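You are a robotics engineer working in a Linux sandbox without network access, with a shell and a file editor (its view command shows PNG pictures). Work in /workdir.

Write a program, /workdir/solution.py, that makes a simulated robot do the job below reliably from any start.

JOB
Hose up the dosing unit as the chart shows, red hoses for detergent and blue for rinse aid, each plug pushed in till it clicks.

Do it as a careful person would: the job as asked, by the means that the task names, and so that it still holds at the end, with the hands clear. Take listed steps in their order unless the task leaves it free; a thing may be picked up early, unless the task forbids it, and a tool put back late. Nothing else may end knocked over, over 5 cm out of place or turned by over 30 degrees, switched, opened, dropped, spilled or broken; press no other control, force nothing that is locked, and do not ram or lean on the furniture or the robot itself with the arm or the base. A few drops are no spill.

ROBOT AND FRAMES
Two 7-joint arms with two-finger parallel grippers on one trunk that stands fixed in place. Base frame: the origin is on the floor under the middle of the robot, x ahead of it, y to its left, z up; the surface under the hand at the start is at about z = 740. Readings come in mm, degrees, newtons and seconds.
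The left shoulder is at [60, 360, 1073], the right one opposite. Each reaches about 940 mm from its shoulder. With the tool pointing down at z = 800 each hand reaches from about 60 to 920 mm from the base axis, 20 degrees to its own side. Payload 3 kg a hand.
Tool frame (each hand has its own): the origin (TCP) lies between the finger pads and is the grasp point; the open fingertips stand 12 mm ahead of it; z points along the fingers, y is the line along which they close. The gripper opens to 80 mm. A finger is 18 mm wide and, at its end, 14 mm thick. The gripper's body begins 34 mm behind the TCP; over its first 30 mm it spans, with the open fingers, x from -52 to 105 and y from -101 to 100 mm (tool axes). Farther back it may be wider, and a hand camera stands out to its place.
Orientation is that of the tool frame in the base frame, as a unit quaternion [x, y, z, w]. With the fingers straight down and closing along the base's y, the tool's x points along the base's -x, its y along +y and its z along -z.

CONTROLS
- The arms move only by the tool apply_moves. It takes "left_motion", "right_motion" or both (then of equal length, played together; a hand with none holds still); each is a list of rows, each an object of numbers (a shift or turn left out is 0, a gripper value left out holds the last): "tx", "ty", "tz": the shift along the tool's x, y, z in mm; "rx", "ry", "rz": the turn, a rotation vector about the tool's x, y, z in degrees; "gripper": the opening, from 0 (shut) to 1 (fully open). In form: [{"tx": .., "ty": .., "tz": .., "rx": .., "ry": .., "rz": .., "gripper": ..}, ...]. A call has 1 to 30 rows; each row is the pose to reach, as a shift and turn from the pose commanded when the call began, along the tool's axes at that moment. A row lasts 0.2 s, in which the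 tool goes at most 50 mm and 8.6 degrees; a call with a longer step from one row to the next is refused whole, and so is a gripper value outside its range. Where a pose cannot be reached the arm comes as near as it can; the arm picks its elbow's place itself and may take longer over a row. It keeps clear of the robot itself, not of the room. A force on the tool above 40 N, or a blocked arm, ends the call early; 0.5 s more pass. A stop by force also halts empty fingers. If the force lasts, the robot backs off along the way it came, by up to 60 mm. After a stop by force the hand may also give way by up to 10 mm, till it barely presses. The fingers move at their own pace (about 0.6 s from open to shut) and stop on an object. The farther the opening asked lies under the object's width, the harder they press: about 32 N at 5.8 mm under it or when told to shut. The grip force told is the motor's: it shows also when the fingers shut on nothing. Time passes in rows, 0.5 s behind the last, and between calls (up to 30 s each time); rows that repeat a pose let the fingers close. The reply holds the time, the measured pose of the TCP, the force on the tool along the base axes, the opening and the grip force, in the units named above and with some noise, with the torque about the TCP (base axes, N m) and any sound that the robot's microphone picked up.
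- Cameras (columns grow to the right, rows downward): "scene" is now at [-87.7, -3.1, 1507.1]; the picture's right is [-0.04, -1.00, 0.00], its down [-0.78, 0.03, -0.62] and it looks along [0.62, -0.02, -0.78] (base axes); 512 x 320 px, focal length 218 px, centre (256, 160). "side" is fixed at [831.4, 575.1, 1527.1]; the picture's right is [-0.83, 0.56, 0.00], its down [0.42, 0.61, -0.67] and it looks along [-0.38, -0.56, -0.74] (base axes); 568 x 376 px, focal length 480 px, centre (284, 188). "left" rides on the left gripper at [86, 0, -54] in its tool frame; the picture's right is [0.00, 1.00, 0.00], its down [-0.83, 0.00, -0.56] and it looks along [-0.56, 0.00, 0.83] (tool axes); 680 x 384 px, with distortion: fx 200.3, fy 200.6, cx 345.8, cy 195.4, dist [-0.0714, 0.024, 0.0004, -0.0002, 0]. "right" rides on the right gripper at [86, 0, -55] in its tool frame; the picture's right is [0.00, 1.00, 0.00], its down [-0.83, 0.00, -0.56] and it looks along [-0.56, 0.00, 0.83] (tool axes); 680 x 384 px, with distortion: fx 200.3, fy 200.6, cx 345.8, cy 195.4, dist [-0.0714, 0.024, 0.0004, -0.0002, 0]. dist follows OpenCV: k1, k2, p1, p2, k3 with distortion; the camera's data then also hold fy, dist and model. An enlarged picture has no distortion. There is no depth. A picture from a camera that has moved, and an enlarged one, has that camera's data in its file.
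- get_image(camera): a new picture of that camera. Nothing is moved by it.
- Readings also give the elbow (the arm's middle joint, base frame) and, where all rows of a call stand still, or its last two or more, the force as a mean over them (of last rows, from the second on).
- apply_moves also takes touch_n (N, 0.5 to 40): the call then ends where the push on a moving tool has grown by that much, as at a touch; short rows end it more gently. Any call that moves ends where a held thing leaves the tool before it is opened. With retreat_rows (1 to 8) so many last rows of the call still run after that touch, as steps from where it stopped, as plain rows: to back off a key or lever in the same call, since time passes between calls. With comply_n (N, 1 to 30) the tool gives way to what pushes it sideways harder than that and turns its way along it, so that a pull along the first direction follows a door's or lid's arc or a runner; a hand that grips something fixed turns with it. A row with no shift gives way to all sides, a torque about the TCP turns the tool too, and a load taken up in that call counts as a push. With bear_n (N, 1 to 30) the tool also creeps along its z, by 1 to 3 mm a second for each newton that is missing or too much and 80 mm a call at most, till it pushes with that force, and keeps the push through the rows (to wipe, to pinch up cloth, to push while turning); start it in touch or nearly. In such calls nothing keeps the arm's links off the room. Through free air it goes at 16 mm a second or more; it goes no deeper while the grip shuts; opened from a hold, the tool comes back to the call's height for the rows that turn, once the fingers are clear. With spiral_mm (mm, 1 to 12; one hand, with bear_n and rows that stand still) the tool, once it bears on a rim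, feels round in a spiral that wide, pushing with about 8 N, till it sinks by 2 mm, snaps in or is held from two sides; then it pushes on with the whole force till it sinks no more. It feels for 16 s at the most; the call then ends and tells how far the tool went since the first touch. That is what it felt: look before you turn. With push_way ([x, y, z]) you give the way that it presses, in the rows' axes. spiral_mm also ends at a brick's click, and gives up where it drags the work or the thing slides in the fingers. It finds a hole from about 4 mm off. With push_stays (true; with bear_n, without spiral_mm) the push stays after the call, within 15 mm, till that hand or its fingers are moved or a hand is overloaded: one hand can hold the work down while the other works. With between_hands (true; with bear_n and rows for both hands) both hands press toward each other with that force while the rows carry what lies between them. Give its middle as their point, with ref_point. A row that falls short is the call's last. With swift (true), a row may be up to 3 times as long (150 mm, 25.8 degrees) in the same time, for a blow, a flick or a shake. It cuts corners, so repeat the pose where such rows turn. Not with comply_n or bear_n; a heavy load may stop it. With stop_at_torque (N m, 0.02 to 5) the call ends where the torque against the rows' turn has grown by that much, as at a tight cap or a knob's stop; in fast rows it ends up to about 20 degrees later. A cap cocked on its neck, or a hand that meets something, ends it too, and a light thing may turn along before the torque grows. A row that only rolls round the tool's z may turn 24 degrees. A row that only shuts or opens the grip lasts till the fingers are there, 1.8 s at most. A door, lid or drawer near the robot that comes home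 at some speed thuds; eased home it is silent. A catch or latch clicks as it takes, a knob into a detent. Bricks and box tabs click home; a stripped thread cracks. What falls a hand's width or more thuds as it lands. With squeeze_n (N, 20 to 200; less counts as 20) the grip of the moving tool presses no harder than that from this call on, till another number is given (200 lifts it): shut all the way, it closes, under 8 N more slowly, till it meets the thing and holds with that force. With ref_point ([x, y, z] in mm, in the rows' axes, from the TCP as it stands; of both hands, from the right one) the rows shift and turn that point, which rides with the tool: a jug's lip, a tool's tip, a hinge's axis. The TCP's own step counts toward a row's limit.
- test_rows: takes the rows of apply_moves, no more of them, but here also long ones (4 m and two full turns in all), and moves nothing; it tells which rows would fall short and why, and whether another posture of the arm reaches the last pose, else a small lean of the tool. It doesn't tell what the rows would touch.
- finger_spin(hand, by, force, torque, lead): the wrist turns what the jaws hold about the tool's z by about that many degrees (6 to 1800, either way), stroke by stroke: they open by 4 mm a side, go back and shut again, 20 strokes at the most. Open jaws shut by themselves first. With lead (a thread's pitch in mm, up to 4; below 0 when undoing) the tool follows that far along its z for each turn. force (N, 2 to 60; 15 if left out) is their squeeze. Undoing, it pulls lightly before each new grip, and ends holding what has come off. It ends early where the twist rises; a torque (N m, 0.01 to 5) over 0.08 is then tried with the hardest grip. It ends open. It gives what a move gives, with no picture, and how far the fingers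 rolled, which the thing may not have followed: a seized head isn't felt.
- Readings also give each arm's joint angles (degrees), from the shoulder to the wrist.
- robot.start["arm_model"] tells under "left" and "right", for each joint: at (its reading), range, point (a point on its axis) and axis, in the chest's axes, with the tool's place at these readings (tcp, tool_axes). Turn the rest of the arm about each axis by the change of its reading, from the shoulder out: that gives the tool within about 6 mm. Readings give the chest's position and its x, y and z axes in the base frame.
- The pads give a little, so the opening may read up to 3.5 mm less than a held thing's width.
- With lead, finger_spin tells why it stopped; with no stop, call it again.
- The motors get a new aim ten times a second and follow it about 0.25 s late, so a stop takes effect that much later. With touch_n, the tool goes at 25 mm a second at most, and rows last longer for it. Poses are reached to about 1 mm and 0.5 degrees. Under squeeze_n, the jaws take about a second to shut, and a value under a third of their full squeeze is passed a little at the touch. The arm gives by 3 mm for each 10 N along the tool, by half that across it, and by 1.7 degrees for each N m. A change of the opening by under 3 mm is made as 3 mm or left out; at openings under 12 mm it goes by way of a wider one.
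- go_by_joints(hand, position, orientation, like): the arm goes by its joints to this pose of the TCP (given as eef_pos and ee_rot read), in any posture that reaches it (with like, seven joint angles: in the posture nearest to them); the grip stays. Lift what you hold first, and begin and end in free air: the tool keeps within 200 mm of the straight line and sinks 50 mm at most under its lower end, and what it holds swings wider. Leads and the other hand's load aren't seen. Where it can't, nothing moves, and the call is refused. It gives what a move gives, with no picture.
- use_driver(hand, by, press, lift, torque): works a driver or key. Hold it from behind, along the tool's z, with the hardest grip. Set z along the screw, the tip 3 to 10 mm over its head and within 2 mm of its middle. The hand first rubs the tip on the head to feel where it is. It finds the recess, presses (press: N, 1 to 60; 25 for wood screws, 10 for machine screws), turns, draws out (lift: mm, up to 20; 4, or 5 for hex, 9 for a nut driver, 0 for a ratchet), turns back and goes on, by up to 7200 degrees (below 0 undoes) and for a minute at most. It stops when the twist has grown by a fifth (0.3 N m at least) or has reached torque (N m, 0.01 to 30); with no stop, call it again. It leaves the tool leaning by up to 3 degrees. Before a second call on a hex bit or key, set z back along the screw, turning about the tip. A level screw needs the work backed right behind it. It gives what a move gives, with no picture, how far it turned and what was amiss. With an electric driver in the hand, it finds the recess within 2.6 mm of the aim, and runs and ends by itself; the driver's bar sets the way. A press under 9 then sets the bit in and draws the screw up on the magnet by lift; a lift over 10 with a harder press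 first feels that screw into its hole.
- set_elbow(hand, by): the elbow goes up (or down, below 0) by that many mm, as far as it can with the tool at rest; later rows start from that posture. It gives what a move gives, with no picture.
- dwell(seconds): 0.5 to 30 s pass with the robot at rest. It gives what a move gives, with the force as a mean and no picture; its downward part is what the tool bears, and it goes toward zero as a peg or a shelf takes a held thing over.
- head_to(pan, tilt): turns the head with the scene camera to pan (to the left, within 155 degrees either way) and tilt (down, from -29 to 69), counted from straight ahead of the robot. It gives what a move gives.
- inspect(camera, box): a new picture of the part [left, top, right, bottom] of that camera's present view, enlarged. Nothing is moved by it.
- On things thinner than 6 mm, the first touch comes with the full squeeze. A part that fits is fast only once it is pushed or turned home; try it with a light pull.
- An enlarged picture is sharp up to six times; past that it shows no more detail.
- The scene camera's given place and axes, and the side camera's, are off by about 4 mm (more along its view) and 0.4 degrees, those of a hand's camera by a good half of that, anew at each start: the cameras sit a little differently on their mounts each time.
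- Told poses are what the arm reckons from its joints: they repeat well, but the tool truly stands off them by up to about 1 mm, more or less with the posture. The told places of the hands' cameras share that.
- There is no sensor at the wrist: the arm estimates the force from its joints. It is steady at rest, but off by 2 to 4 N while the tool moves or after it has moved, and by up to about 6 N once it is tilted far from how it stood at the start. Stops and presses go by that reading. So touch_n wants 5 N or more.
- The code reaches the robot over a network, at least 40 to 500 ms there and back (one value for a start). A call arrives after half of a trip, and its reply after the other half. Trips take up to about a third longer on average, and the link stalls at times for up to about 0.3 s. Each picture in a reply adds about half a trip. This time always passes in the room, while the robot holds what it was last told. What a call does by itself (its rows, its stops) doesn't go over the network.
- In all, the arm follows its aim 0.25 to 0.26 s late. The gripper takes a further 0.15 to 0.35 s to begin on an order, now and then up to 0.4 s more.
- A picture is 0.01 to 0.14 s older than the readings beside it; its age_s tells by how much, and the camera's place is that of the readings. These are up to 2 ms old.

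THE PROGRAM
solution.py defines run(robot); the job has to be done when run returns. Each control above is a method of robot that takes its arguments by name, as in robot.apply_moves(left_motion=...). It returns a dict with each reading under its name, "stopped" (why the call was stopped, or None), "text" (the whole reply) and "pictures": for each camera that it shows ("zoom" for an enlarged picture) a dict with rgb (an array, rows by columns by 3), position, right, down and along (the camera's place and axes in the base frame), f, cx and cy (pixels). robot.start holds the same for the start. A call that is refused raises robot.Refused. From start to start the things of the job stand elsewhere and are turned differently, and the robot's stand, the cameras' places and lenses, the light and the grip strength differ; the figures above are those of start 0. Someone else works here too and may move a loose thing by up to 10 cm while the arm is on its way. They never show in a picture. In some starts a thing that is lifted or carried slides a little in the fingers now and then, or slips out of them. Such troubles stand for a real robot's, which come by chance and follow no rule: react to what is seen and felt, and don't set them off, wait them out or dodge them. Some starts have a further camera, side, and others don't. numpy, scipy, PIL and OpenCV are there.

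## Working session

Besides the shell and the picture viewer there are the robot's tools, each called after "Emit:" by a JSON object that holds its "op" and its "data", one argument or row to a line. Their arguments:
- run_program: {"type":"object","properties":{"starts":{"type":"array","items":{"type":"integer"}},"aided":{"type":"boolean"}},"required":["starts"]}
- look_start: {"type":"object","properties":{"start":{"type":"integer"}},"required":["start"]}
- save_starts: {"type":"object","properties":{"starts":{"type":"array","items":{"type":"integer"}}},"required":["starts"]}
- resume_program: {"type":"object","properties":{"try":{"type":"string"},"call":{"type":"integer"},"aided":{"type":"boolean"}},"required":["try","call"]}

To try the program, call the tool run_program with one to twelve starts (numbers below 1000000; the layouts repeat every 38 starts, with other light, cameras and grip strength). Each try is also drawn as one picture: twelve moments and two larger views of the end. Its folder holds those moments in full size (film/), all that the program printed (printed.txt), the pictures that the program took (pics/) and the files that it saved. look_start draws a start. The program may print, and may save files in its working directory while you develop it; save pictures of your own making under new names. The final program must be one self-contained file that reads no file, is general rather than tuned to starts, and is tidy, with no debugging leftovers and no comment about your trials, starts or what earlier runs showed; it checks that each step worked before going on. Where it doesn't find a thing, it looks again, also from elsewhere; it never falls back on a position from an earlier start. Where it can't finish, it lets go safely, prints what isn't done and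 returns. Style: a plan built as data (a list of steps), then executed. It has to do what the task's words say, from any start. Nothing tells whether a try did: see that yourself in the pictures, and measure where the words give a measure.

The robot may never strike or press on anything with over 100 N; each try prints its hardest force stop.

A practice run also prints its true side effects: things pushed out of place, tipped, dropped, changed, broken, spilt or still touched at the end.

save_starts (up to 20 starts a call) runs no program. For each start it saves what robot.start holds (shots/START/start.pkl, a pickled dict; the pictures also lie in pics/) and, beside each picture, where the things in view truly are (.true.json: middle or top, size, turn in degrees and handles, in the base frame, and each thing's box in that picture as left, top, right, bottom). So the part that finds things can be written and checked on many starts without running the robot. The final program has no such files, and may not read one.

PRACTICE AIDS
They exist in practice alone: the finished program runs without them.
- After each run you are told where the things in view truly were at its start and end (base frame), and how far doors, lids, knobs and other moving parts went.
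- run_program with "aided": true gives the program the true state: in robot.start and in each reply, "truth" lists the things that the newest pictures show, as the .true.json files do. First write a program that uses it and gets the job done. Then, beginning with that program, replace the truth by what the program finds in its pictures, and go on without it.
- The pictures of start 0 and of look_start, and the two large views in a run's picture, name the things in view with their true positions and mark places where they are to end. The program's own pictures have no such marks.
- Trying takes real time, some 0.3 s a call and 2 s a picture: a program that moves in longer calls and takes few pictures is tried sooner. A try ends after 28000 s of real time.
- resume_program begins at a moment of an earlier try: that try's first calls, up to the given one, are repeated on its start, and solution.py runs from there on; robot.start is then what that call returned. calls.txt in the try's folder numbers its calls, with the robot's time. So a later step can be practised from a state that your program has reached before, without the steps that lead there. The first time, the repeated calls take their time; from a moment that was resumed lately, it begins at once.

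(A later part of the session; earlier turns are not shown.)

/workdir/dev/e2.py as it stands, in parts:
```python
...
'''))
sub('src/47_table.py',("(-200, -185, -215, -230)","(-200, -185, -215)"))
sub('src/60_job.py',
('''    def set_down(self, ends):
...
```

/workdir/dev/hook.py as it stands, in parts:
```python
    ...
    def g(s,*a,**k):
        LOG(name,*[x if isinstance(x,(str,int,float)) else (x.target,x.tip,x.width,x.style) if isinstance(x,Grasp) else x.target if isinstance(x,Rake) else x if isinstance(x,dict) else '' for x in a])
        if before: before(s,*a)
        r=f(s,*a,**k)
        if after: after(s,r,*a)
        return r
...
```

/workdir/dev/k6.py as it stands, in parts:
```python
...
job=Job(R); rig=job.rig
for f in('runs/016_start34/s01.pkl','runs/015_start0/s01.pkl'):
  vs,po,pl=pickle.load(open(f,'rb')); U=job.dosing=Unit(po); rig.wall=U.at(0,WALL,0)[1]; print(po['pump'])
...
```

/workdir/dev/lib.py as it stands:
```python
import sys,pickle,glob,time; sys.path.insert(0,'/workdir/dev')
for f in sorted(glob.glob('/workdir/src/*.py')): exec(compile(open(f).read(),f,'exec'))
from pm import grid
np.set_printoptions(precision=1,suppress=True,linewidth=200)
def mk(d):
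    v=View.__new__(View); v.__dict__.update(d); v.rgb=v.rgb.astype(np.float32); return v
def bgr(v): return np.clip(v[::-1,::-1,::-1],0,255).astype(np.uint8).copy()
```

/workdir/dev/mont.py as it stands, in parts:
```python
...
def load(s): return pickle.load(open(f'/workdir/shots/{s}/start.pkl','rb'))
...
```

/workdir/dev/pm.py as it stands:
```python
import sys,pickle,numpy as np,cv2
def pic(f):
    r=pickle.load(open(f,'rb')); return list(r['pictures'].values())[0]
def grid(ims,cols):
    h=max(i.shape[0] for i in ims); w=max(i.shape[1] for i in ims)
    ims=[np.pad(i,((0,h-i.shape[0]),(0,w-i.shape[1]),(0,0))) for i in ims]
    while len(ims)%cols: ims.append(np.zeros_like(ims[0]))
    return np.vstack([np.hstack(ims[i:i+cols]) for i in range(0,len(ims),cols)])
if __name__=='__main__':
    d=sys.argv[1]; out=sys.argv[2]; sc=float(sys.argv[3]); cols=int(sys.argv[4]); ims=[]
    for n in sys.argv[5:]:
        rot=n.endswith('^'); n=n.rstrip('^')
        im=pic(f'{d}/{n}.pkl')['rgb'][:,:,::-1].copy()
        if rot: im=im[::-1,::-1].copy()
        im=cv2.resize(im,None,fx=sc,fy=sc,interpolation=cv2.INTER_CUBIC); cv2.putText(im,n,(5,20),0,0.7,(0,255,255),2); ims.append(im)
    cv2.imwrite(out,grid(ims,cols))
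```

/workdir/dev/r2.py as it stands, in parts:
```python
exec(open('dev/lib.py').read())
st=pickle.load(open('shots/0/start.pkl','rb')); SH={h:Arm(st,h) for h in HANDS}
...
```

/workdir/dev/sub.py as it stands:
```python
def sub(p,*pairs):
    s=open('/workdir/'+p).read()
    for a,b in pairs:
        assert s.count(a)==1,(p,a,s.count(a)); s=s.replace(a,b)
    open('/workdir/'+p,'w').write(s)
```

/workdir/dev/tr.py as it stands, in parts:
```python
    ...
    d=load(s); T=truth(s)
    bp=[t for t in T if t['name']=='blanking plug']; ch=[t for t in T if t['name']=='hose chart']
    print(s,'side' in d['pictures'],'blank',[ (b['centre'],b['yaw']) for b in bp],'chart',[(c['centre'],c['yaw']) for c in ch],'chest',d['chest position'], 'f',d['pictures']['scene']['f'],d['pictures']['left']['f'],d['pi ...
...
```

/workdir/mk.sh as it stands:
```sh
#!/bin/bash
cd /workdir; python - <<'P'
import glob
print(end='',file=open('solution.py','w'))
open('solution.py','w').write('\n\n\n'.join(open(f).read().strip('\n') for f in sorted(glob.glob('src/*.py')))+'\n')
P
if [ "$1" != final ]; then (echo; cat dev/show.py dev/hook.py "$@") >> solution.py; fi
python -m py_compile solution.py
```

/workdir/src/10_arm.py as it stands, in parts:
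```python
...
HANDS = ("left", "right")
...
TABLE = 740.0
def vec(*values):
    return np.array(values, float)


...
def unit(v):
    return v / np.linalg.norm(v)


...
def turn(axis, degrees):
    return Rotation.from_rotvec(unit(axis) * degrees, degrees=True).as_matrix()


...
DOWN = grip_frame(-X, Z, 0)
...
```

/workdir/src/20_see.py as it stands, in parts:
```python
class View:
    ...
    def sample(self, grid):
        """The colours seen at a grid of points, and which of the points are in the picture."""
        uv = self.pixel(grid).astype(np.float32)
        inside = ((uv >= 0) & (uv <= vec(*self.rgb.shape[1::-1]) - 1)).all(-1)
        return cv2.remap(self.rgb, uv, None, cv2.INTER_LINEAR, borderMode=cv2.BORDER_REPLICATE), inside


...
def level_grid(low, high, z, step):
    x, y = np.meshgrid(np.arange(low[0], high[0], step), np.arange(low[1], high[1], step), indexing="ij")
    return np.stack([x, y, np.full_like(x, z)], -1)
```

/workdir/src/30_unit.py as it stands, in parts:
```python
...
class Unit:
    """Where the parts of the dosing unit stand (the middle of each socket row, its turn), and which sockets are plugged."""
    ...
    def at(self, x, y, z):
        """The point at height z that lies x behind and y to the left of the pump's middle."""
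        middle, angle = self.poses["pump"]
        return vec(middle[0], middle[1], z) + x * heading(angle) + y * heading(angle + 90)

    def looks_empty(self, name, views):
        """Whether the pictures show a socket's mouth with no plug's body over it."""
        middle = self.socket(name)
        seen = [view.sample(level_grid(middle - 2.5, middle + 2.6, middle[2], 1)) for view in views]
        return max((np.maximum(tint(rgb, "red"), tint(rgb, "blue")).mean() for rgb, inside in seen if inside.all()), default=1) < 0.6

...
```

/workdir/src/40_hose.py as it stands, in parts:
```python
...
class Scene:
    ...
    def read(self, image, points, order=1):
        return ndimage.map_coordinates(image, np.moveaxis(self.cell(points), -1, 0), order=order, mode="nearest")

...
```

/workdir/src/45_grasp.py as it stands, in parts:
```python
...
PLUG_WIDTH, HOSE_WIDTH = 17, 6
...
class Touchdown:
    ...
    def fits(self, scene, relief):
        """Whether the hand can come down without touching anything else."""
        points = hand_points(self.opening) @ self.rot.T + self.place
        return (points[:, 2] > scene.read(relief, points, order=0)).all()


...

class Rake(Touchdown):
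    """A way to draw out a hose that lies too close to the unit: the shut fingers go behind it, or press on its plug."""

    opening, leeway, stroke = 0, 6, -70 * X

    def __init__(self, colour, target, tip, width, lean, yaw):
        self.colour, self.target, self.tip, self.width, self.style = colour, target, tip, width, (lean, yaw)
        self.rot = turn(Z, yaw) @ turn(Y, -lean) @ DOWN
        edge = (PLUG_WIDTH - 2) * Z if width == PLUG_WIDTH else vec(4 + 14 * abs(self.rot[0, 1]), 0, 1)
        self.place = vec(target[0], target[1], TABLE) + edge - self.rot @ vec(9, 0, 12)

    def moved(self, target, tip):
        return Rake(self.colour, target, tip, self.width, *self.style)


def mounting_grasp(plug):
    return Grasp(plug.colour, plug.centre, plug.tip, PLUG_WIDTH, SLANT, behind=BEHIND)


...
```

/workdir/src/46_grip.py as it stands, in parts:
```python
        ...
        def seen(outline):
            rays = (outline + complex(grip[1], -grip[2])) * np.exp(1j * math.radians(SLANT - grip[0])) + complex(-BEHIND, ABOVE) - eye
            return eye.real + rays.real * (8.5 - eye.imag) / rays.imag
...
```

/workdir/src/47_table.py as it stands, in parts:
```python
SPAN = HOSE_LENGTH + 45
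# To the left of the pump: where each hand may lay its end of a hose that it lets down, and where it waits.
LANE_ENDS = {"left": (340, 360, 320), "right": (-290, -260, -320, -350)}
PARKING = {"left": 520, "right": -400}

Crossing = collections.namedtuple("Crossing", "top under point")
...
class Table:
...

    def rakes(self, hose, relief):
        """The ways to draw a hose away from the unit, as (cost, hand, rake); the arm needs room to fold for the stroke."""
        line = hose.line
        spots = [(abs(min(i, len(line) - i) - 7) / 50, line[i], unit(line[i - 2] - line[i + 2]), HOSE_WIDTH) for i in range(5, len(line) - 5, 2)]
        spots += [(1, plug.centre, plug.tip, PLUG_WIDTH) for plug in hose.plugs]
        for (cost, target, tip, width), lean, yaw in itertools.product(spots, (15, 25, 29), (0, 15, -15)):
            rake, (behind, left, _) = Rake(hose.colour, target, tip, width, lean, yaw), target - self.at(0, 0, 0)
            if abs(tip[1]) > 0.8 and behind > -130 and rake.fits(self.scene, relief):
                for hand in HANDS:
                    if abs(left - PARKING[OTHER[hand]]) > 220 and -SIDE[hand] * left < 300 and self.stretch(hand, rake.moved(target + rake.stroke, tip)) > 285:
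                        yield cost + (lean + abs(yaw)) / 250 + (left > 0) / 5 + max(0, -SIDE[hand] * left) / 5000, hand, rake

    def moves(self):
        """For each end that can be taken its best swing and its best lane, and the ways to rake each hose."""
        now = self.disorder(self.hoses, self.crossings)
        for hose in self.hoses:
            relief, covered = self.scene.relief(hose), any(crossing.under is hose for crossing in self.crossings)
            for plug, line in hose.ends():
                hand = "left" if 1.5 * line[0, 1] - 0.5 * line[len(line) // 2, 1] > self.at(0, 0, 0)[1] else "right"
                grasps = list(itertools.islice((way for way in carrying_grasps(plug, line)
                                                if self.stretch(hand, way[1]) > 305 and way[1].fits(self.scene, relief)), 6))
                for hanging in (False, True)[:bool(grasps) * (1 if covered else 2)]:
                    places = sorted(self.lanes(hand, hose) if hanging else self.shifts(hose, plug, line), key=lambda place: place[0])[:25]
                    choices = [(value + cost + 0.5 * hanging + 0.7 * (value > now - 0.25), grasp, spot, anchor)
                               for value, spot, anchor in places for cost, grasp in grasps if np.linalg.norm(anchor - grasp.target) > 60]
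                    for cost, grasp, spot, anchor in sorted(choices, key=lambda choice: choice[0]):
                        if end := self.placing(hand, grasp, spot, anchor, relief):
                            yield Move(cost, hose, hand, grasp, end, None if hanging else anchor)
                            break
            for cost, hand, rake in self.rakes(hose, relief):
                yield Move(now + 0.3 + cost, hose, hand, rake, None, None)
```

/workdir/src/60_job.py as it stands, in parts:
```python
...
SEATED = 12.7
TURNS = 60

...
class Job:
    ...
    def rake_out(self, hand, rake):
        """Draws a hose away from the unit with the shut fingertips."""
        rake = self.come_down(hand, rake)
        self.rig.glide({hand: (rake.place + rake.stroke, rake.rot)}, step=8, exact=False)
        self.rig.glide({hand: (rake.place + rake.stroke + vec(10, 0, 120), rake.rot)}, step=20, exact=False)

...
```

View /workdir/view/a.png

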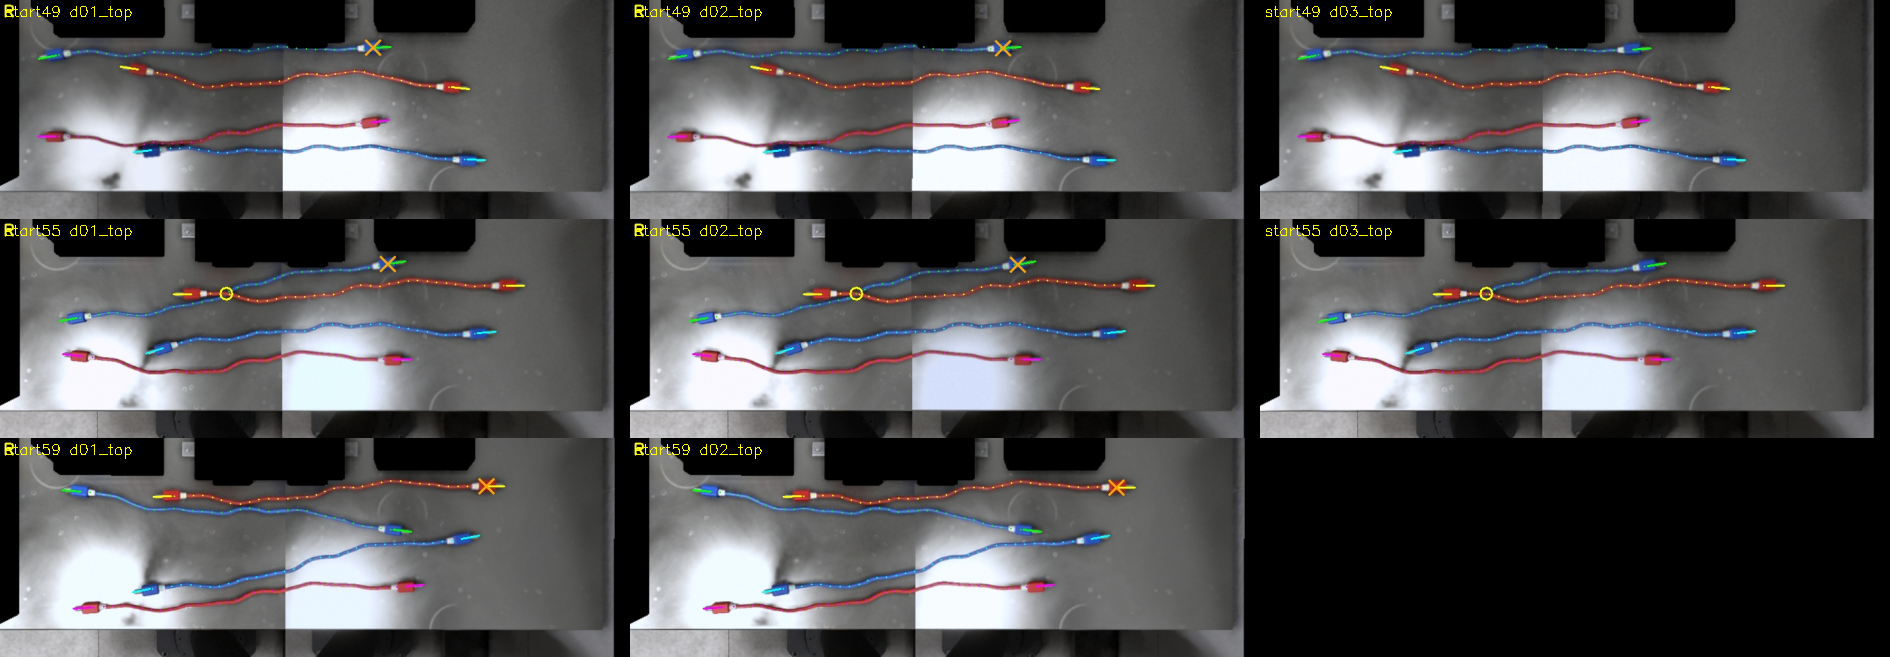

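```bash
cd /workdir && python - <<'P'
import glob,re
for f in sorted(glob.glob('runs/0*_start*/log.txt')):
    if f[5:8]<'013' or f[5:8]=='022': continue
    L=open(f).read().split('\n'); pump=None
    for i,l in enumerate(L):
        m=re.search(r"'pump': \(array\(\[\s*([-\d.]+),\s*([-\d.]+)",l)
        if m: pump=float(m[1]),float(m[2])
        if l.startswith('rake_out'):
            v=[float(x) for x in re.findall(r'-?\d+\.\d*',l)]; seg=[]
            for k in L[i+1:]:
                if k.startswith(('survey','recover')): break
                seg.append(k)
            print(f[5:-8],l.split()[1],round(v[0]-pump[0]),round(v[1]-pump[1]),'abs',round(v[1]),k[:7],'short' if any('short by' in s or 'REFUSED' in s for s in seg) else '')
P
```

```text
013_start12 left -104 195 abs 215 recover short
013_start3 right -60 -266 abs -247 recover short
015_start0 right -106 192 abs 212 survey  
015_start0 right -121 74 abs 95 survey  
016_start22 right -76 269 abs 289 survey  
016_start31 left -55 -296 abs -275 survey  short
016_start32 left -78 -203 abs -183 survey  
016_start32 right -115 119 abs 139 survey  
016_start34 left -100 -109 abs -88 survey  
016_start35 right -78 229 abs 249 survey  
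018_start41 left -59 -267 abs -246 survey  
018_start43 left -83 -230 abs -209 survey  
018_start68 left -117 -104 abs -84 survey  
018_start69 left -57 -295 abs -275 survey  short
020_start38 right -125 49 abs 69 survey  
020_start41 left -60 -267 abs -246 survey  
021_start49 right -74 238 abs 208 survey  
021_start50 left -65 -204 abs -184 survey  
021_start51 left -124 -329 abs -309 recover short
021_start51 left -115 -298 abs -279 survey  short
021_start51 left -100 -57 abs -37 survey  
021_start64 right -87 224 abs 244 survey  
```

```bash
cd /workdir && python - <<'P'
exec(open('dev/sub.py').read())
s=open('src/45_grasp.py').read()
a=s.index('class Rake('); b=s.index('def mounting_grasp')
s=s[:a]+'''class Rake(Touchdown):
    """A way to set the shut fingers down behind a hose that lies too close to the unit to be taken."""

    width, opening, leeway = HOSE_WIDTH, 0, 6

    def __init__(self, colour, target, tip, lean, yaw):
        self.colour, self.target, self.tip, self.style = colour, target, tip, (lean, yaw)
        self.rot = turn(Z, yaw) @ turn(Y, -lean) @ DOWN
        self.place = vec(target[0] + 4 + 14 * abs(self.rot[0, 1]), target[1], TABLE + 1) - self.rot @ vec(9, 0, 12)

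    def moved(self, target, tip):
        return Rake(self.colour, target, tip, *self.style)


'''+s[b:]
open('src/45_grasp.py','w').write(s)
s=open('src/47_table.py').read()
a=s.index('    def rakes('); b=s.index('    def moves(')
s=s[:a]+'''    def rakes(self, hose, relief):
        """The ways to draw a hose away from the unit, as (cost, hand, rake); only the farther arm can fold enough for it."""
        line = hose.line
        for i, lean, yaw in itertools.product(range(4, len(line) - 4, 2), (15, 25, 29), (0, 15, -15)):
            rake = Rake(hose.colour, line[i], unit(line[i - 2] - line[i + 2]), lean, yaw)
            behind, left, _ = rake.target - self.at(0, 0, 0)
            if abs(rake.tip[1]) > 0.8 and behind > -130 and abs(left) < 300 and rake.fits(self.scene, relief):
                cost = abs(min(i, len(line) - i) - 7) / 50 + (lean + abs(yaw)) / 250 + (left > 0) / 5 + max(0, abs(left) - 265) / 100
                yield cost, "right" if left > 0 else "left", rake

'''+s[b:]
s=s.replace('PARKING = {"left": 520, "right": -400}\n','').replace("# To the left of the pump: where each hand may lay its end of a hose that it lets down, and where it waits.","# Where each hand may lay its end of a hose that it lets down from hanging, to the left of the pump.")
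open('src/47_table.py','w').write(s)
sub('src/60_job.py',('TURNS = 60','PARKING = {"left": 520, "right": -400}\nTURNS = 60'),
('(rake.place + rake.stroke, rake.rot)','(rake.place - 70 * X, rake.rot)'),('(rake.place + rake.stroke + vec(10, 0, 120), rake.rot)','(rake.place - 60 * X + 120 * Z, rake.rot)'))
P
./mk.sh dev/x1.py; python dev/v6.py 021_start49/s06 021_start49/s07 021_start49/s08 021_start49/s09 021_start49/s10 021_start49/s11 | cut -c1-200
for s in 50 52 53 58 64; do echo == $s; grep -E "^(connect|recover|plug_in|unplug|take|hang|swing_over)|grip |held thing|finger came" runs/021_start$s/log.txt | sed -E 's/array//g; s/ +/ /g; s/\{.*\}//; s/q\[[^]]*\]//g' | cut -c1-110 | grep -B4 -A1 "^recover"; done
```

```text
021_start49/s06 1 ['blue'] [0] [] now 2.6 ['3.3R', '3.4R', '3.4R', '3.4R', '3.6R'] ('right', (29, 0))
021_start49/s07 1 ['blue'] [0] [] now 2.6 ['3.3R', '3.4R', '3.4R', '3.4R', '3.4R'] ('right', (29, 0))
021_start49/s08 1 ['blue'] [0] [] now 2.6 ['3.3R', '3.4R', '3.4R', '3.4R', '3.6R'] ('right', (29, 0))
021_start49/s09 1 ['blue'] [0] [] now 2.6 ['3.3R', '3.4R', '3.4R', '3.4R', '3.6R'] ('right', (29, 0))
021_start49/s10 1 ['blue'] [0] [] now 2.6 ['3.3R', '3.4R', '3.4R', '3.4R', '3.6R'] ('right', (29, 0))
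021_start49/s11 1 ['blue'] [0] [] now 2.6 ['3.3R', '3.4R', '3.4R', '3.4R', '3.6R'] ('right', (29, 0))
== 50
connect  
take left (([397.3, 278.9, 748.5]), ([0., 1., 0.]), 17, (43, 0, 1, 10, 0, 0))
take right (([ 383. , -247.4, 748.5]), ([ 0.1, -1. , 0. ]), 17, (43, 0, 1, 10, 0, 0))
 #43 45s apply l [399.5 148.9 914.6]  g0.0 F[1 0 0] r [ 392.6 -247.7 914. ]  g16.1 F[-2 0 0] stopped in row 5 
recover
hang right (([ 377.7, -240.3, 748.5]), ([ 0., -1., 0.]), 17, (43, 0, 1, 10, 0, 0))
--
plug_in left rinse OUT 5
 grip left [41.4 10.1 8.9]
 grip left [40.8 10.2 9.5]
take left (([336.4, 197.3, 748.5]), ([0., 1., 0.]), 17, (40, 0, 1, 0, 0, 0))
recover
take left (([329.1, 250.6, 748.5]), ([0.1, 1. , 0. ]), 17, (20, 12, 1, 0, 0, 0))
== 52
connect  
take left (([320.4, 360.6, 748.5]), ([0., 1., 0.]), 17, (43, 0, 1, 10, 0, 0))
take right (([ 315.7, -165.4, 748.5]), ([-0., -1., 0.]), 17, (43, 0, 1, 10, 0, 0))
 #43 52s apply l [374.3 328.9 909.4]  g0.0 F[1 0 0] r [362.5 -73.9 909.9]  g16.2 F[ 0 -2 0] stopped in row 5 (
recover
hang right (([ 298.5, -271.4, 748.5]), ([-0.1, -1. , 0. ]), 17, (43, 0, 1, 10, 0, 0))
--
plug_in right detergent IN -10
 grip right [43.6 10. 7.1]
 grip right [43.3 9.2 7.9]
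 #147 216s apply r [540.9 109.6 870.6]  g0.0 F[ 0 -3 1] stopped in row 3 (right hand): the held thing left the
recover
unplug red left detergent CAN -35
== 53
connect  
take left (([379.2, 313.7, 748.5]), ([-0., 1., 0.]), 17, (43, 0, 1, 10, 0, 0))
take right (([ 376.5, -214. , 748.5]), ([ 0., -1., 0.]), 17, (43, 0, 1, 10, 0, 0))
 grip bad [28.4 8. 12.9]
recover
connect  
--
 grip left [39.9 8.7 6.8]
plug_in right rinse IN -10
 grip right [39.2 10.7 8.6]
 grip bad [28.4 11.9 10.2]
recover
unplug blue left rinse CAN -38
== 58
take right (([ 367. , -346.3, 748.5]), ([ 0.1, -1. , 0. ]), 17, (43, 0, 1, 10, 0, 0))
 grip left [43.1 9.6 8. ]
plug_in right BOILER 25
 grip bad [35.9 10.6 14.1]
recover
connect  
== 64
take right (([ 451.7, -387.4, 748.5]), ([ 0., -1., 0.]), 17, (43, 0, 1, 10, 0, 0))
 grip left [44.2 10. 7.4]
plug_in right BOILER 25
 grip bad [35.3 10.1 8.1]
recover
connect  
--
take right (([ 384.5, -293.7, 748.5]), ([ 0.2, -1. , 0. ]), 17, (43, 0, 1, 10, 0, 0))
 grip left [44.2 9.8 7.5]
plug_in right TANK 35
 grip bad [35.4 10.4 9. ]
recover
connect  
```

```bash
cd /workdir && ls; ls shots | wc -l; ls view | head -40; head -30 dev/scan.py; ls runs | sed 's/_start.*//' | uniq -c | tr '\n' ' '
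```

```text
__pycache__
dev
mk.sh
pics
runs
shots
solution.py
src
start0
view
38
a.png
b.png
l0.png
r0.png
sc0.png
sc1.png
sc2.png
import sys; sys.path.insert(0,'/workdir/dev')
from kin import *
import stats; from stats import HAND,FING,clear
stats.FIX[:]=[((-40,-75,0),(27,75,785)),((-9,-9,0),(9,9,811)),((-5,-5,0),(5,5,823)),((-58,134,0),(35,377,826)),((-65,163,755),(-50,348,815)),((-42,441,0),(25,596,845)),((-25,463,0),(10,574,863)),((-48,433,0),(35,604,760))]
np.set_printoptions(precision=0,suppress=True,linewidth=200)
st=load(0)
def allik(h,p,R):
    "self-motion by q7; returns rows of q5,q6,q7,q4, elbow, wrist"
    S=A(60,360 if h=='left' else -360,1073); a=Arm(st,h); out=[]
    for q7 in np.arange(-209,119,3.):
        q=a.at.copy(); q[6]=q7; t,B,P,W=a.fk(q)
        w=p+R@B.T@(P[5]-t); a6=R@B.T@W[5]
        d=np.linalg.norm(w-S); l1=math.hypot(316,82.5); l2=math.hypot(384,82.5)
        if d>l1+l2-3: continue
        aw=math.acos((l2*l2+d*d-l1*l1)/(2*l2*d)); cone=aw+math.atan2(82.5,384)
        u=(S-w)/d; e1=unit(u-a6*(u@a6)); e2=np.cross(a6,e1); c=math.cos(cone)/(u@e1)
        if abs(c)>1: continue
        for sg in (1,-1):
            a5=c*e1+sg*math.sqrt(1-c*c)*e2; n=unit(a5-u*(a5@u)); E=w+l2*(u*math.cos(aw)+n*math.sin(aw))
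            a4=np.cross(u,n); a4*=np.sign(W[3]@np.cross(S-P[5],P[3]-P[5]))
            def ang(x,y,ax): return math.degrees(math.atan2(np.cross(x,y)@ax,x@y))
            s5=np.sign(W[4]@(P[3]-P[5]))
            q5=(a.at[4]+ang(a4,a6,s5*a5)-ang(W[3],W[5],W[4])+180)%360-180
            q6=(a.at[5]+ang(s5*a5,R[:,2],a6)-ang(W[4],B[:,2],W[5])+100)%360-100
            ae=math.acos((l1*l1+l2*l2-d*d)/(2*l1*l2)); d0=np.linalg.norm(P[5]-S); ae0=math.acos((l1*l1+l2*l2-d0*d0)/(2*l1*l2))
            q4=a.at[3]+math.degrees(ae0-ae)
            m=min(164-abs(q5),q6+33,179-q6,q7+209,119-q7,174-q4,q4-6)
            out.append((m,q4,q5,q6,q7,*E,*w))
    return np.array(out).reshape(-1,11)
SOCK=dict(boiler=(0,50,785),tank=(0,-50,785),bout=(-10,165,826),bin=(-10,220,826),rout=(-10,288,826),rin=(-10,343,826),rcan=(-8,480,863),bcan=(-8,558,863))
      1 003       1 004       3 005      12 006       1 007       1 008       1 009       1 010       6 011       2 012       8 013      10 014       6 015      12 016       3 017      12 018       2 019       3 020      12 021       3 022 
```

```bash
cd /workdir && cat > dev/ch.py <<'P'
exec(open('dev/lib.py').read()); import json
ims=[]
for n in range(38):
    st=pickle.load(open(f'shots/{n}/start.pkl','rb')); best=None
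    for f in glob.glob(f'shots/{n}/pics/*.true.json')+glob.glob(f'shots/{n}/*.true.json'):
        cam=f.split('_')[-1].split('.')[0]; J=json.load(open(f)); J=J if isinstance(J,list) else J.get('things',J)
        for t in J:
            if t.get('name')=='hose chart':
                l,tp,r,b=[v for k,v in t.items() if 'box' in k][0]; a=(r-l)*(b-tp)*(0.5 if cam in HANDS and (tp<=1) else 1)
                if best is None or a>best[0]: best=(a,cam,l,tp,r,b)
    if best is None: print(n,'none'); continue
    _,cam,l,tp,r,b=best; im=st['pictures'][cam]['rgb'][max(0,int(tp)-2):int(b)+2,max(0,int(l)-2):int(r)+2,::-1]
    im=cv2.resize(im,(230,170),interpolation=cv2.INTER_CUBIC); cv2.putText(im,f'{n} {cam}',(2,12),0,.45,(0,255,255),1); ims.append(im)
cv2.imwrite('view/a.png',grid(ims,8))
P
python dev/ch.py
```

```text
14 none
27 none
```

View /workdir/view/a.png

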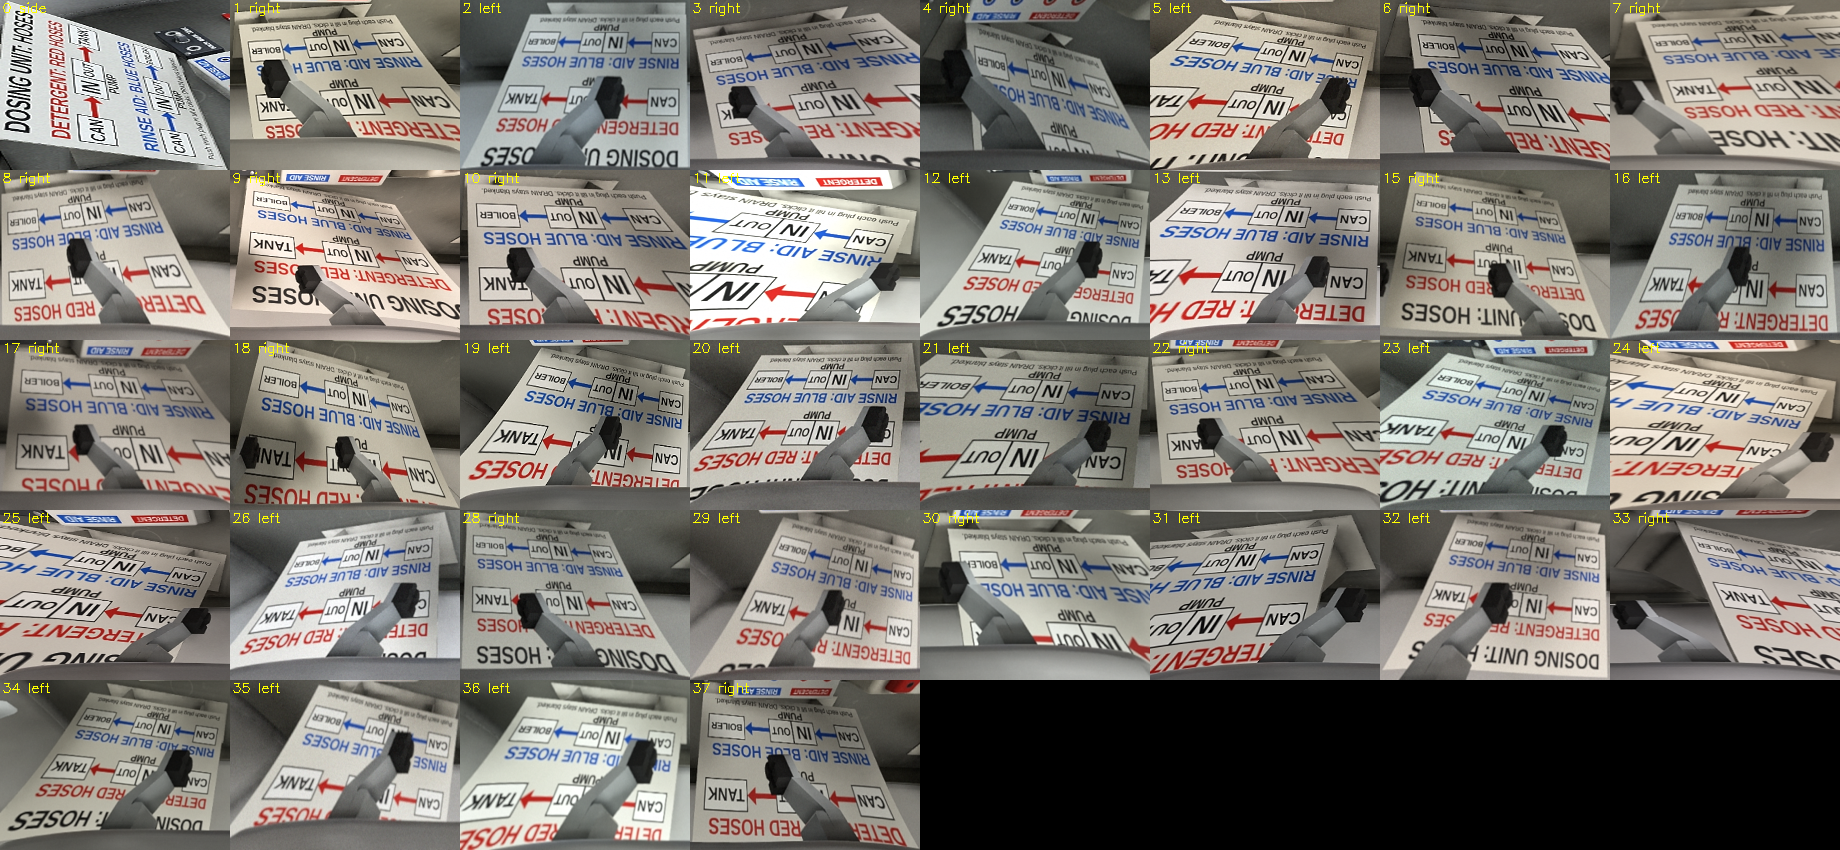

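```bash
cd /workdir && cat > dev/ch2.py <<'P'
exec(open('dev/lib.py').read())
ims=[]; seen=set()
for d in sorted(glob.glob('runs/0[12][0-9]_start*'))[::-1]:
    n=int(d.split('start')[1])%38; fs=sorted(glob.glob(d+'/s01.pkl'))
    if n in seen or not fs: continue
    try: vs,po,pl=pickle.load(open(fs[0],'rb'))
    except Exception: continue
    seen.add(n); vs=[mk(v) for v in vs]; u=Unit(po); row=[]
    for part,w,v in (('pump',125,0),('block',78,1)):
        m=po[part][0]; g=level_grid(m-vec(52,w,0),m+vec(30,w,0),m[2],0.66); rgb,ins=vs[v].sample(g)
        if part=='pump': r2,i2=vs[1].sample(g); rgb=np.where(((g[...,1]<m[1])&i2|~ins)[...,None],r2,rgb)
        row.append(bgr(rgb)[:120])
    im=np.hstack(row).copy(); cv2.putText(im,str(n),(2,12),0,.5,(0,255,255),1); ims.append((n,cv2.resize(im,(470,92),interpolation=cv2.INTER_AREA)))
print(sorted(seen)); cv2.imwrite('view/a.png',grid([i for _,i in sorted(ims,key=lambda t:t[0])],4))
P
python dev/ch2.py
```

```text
[0, 1, 2, 3, 4, 5, 6, 7, 8, 9, 10, 11, 12, 13, 14, 15, 16, 17, 18, 19, 20, 21, 22, 23, 24, 25, 26, 27, 28, 29, 30, 31, 32, 33, 34, 35, 36, 37]
```

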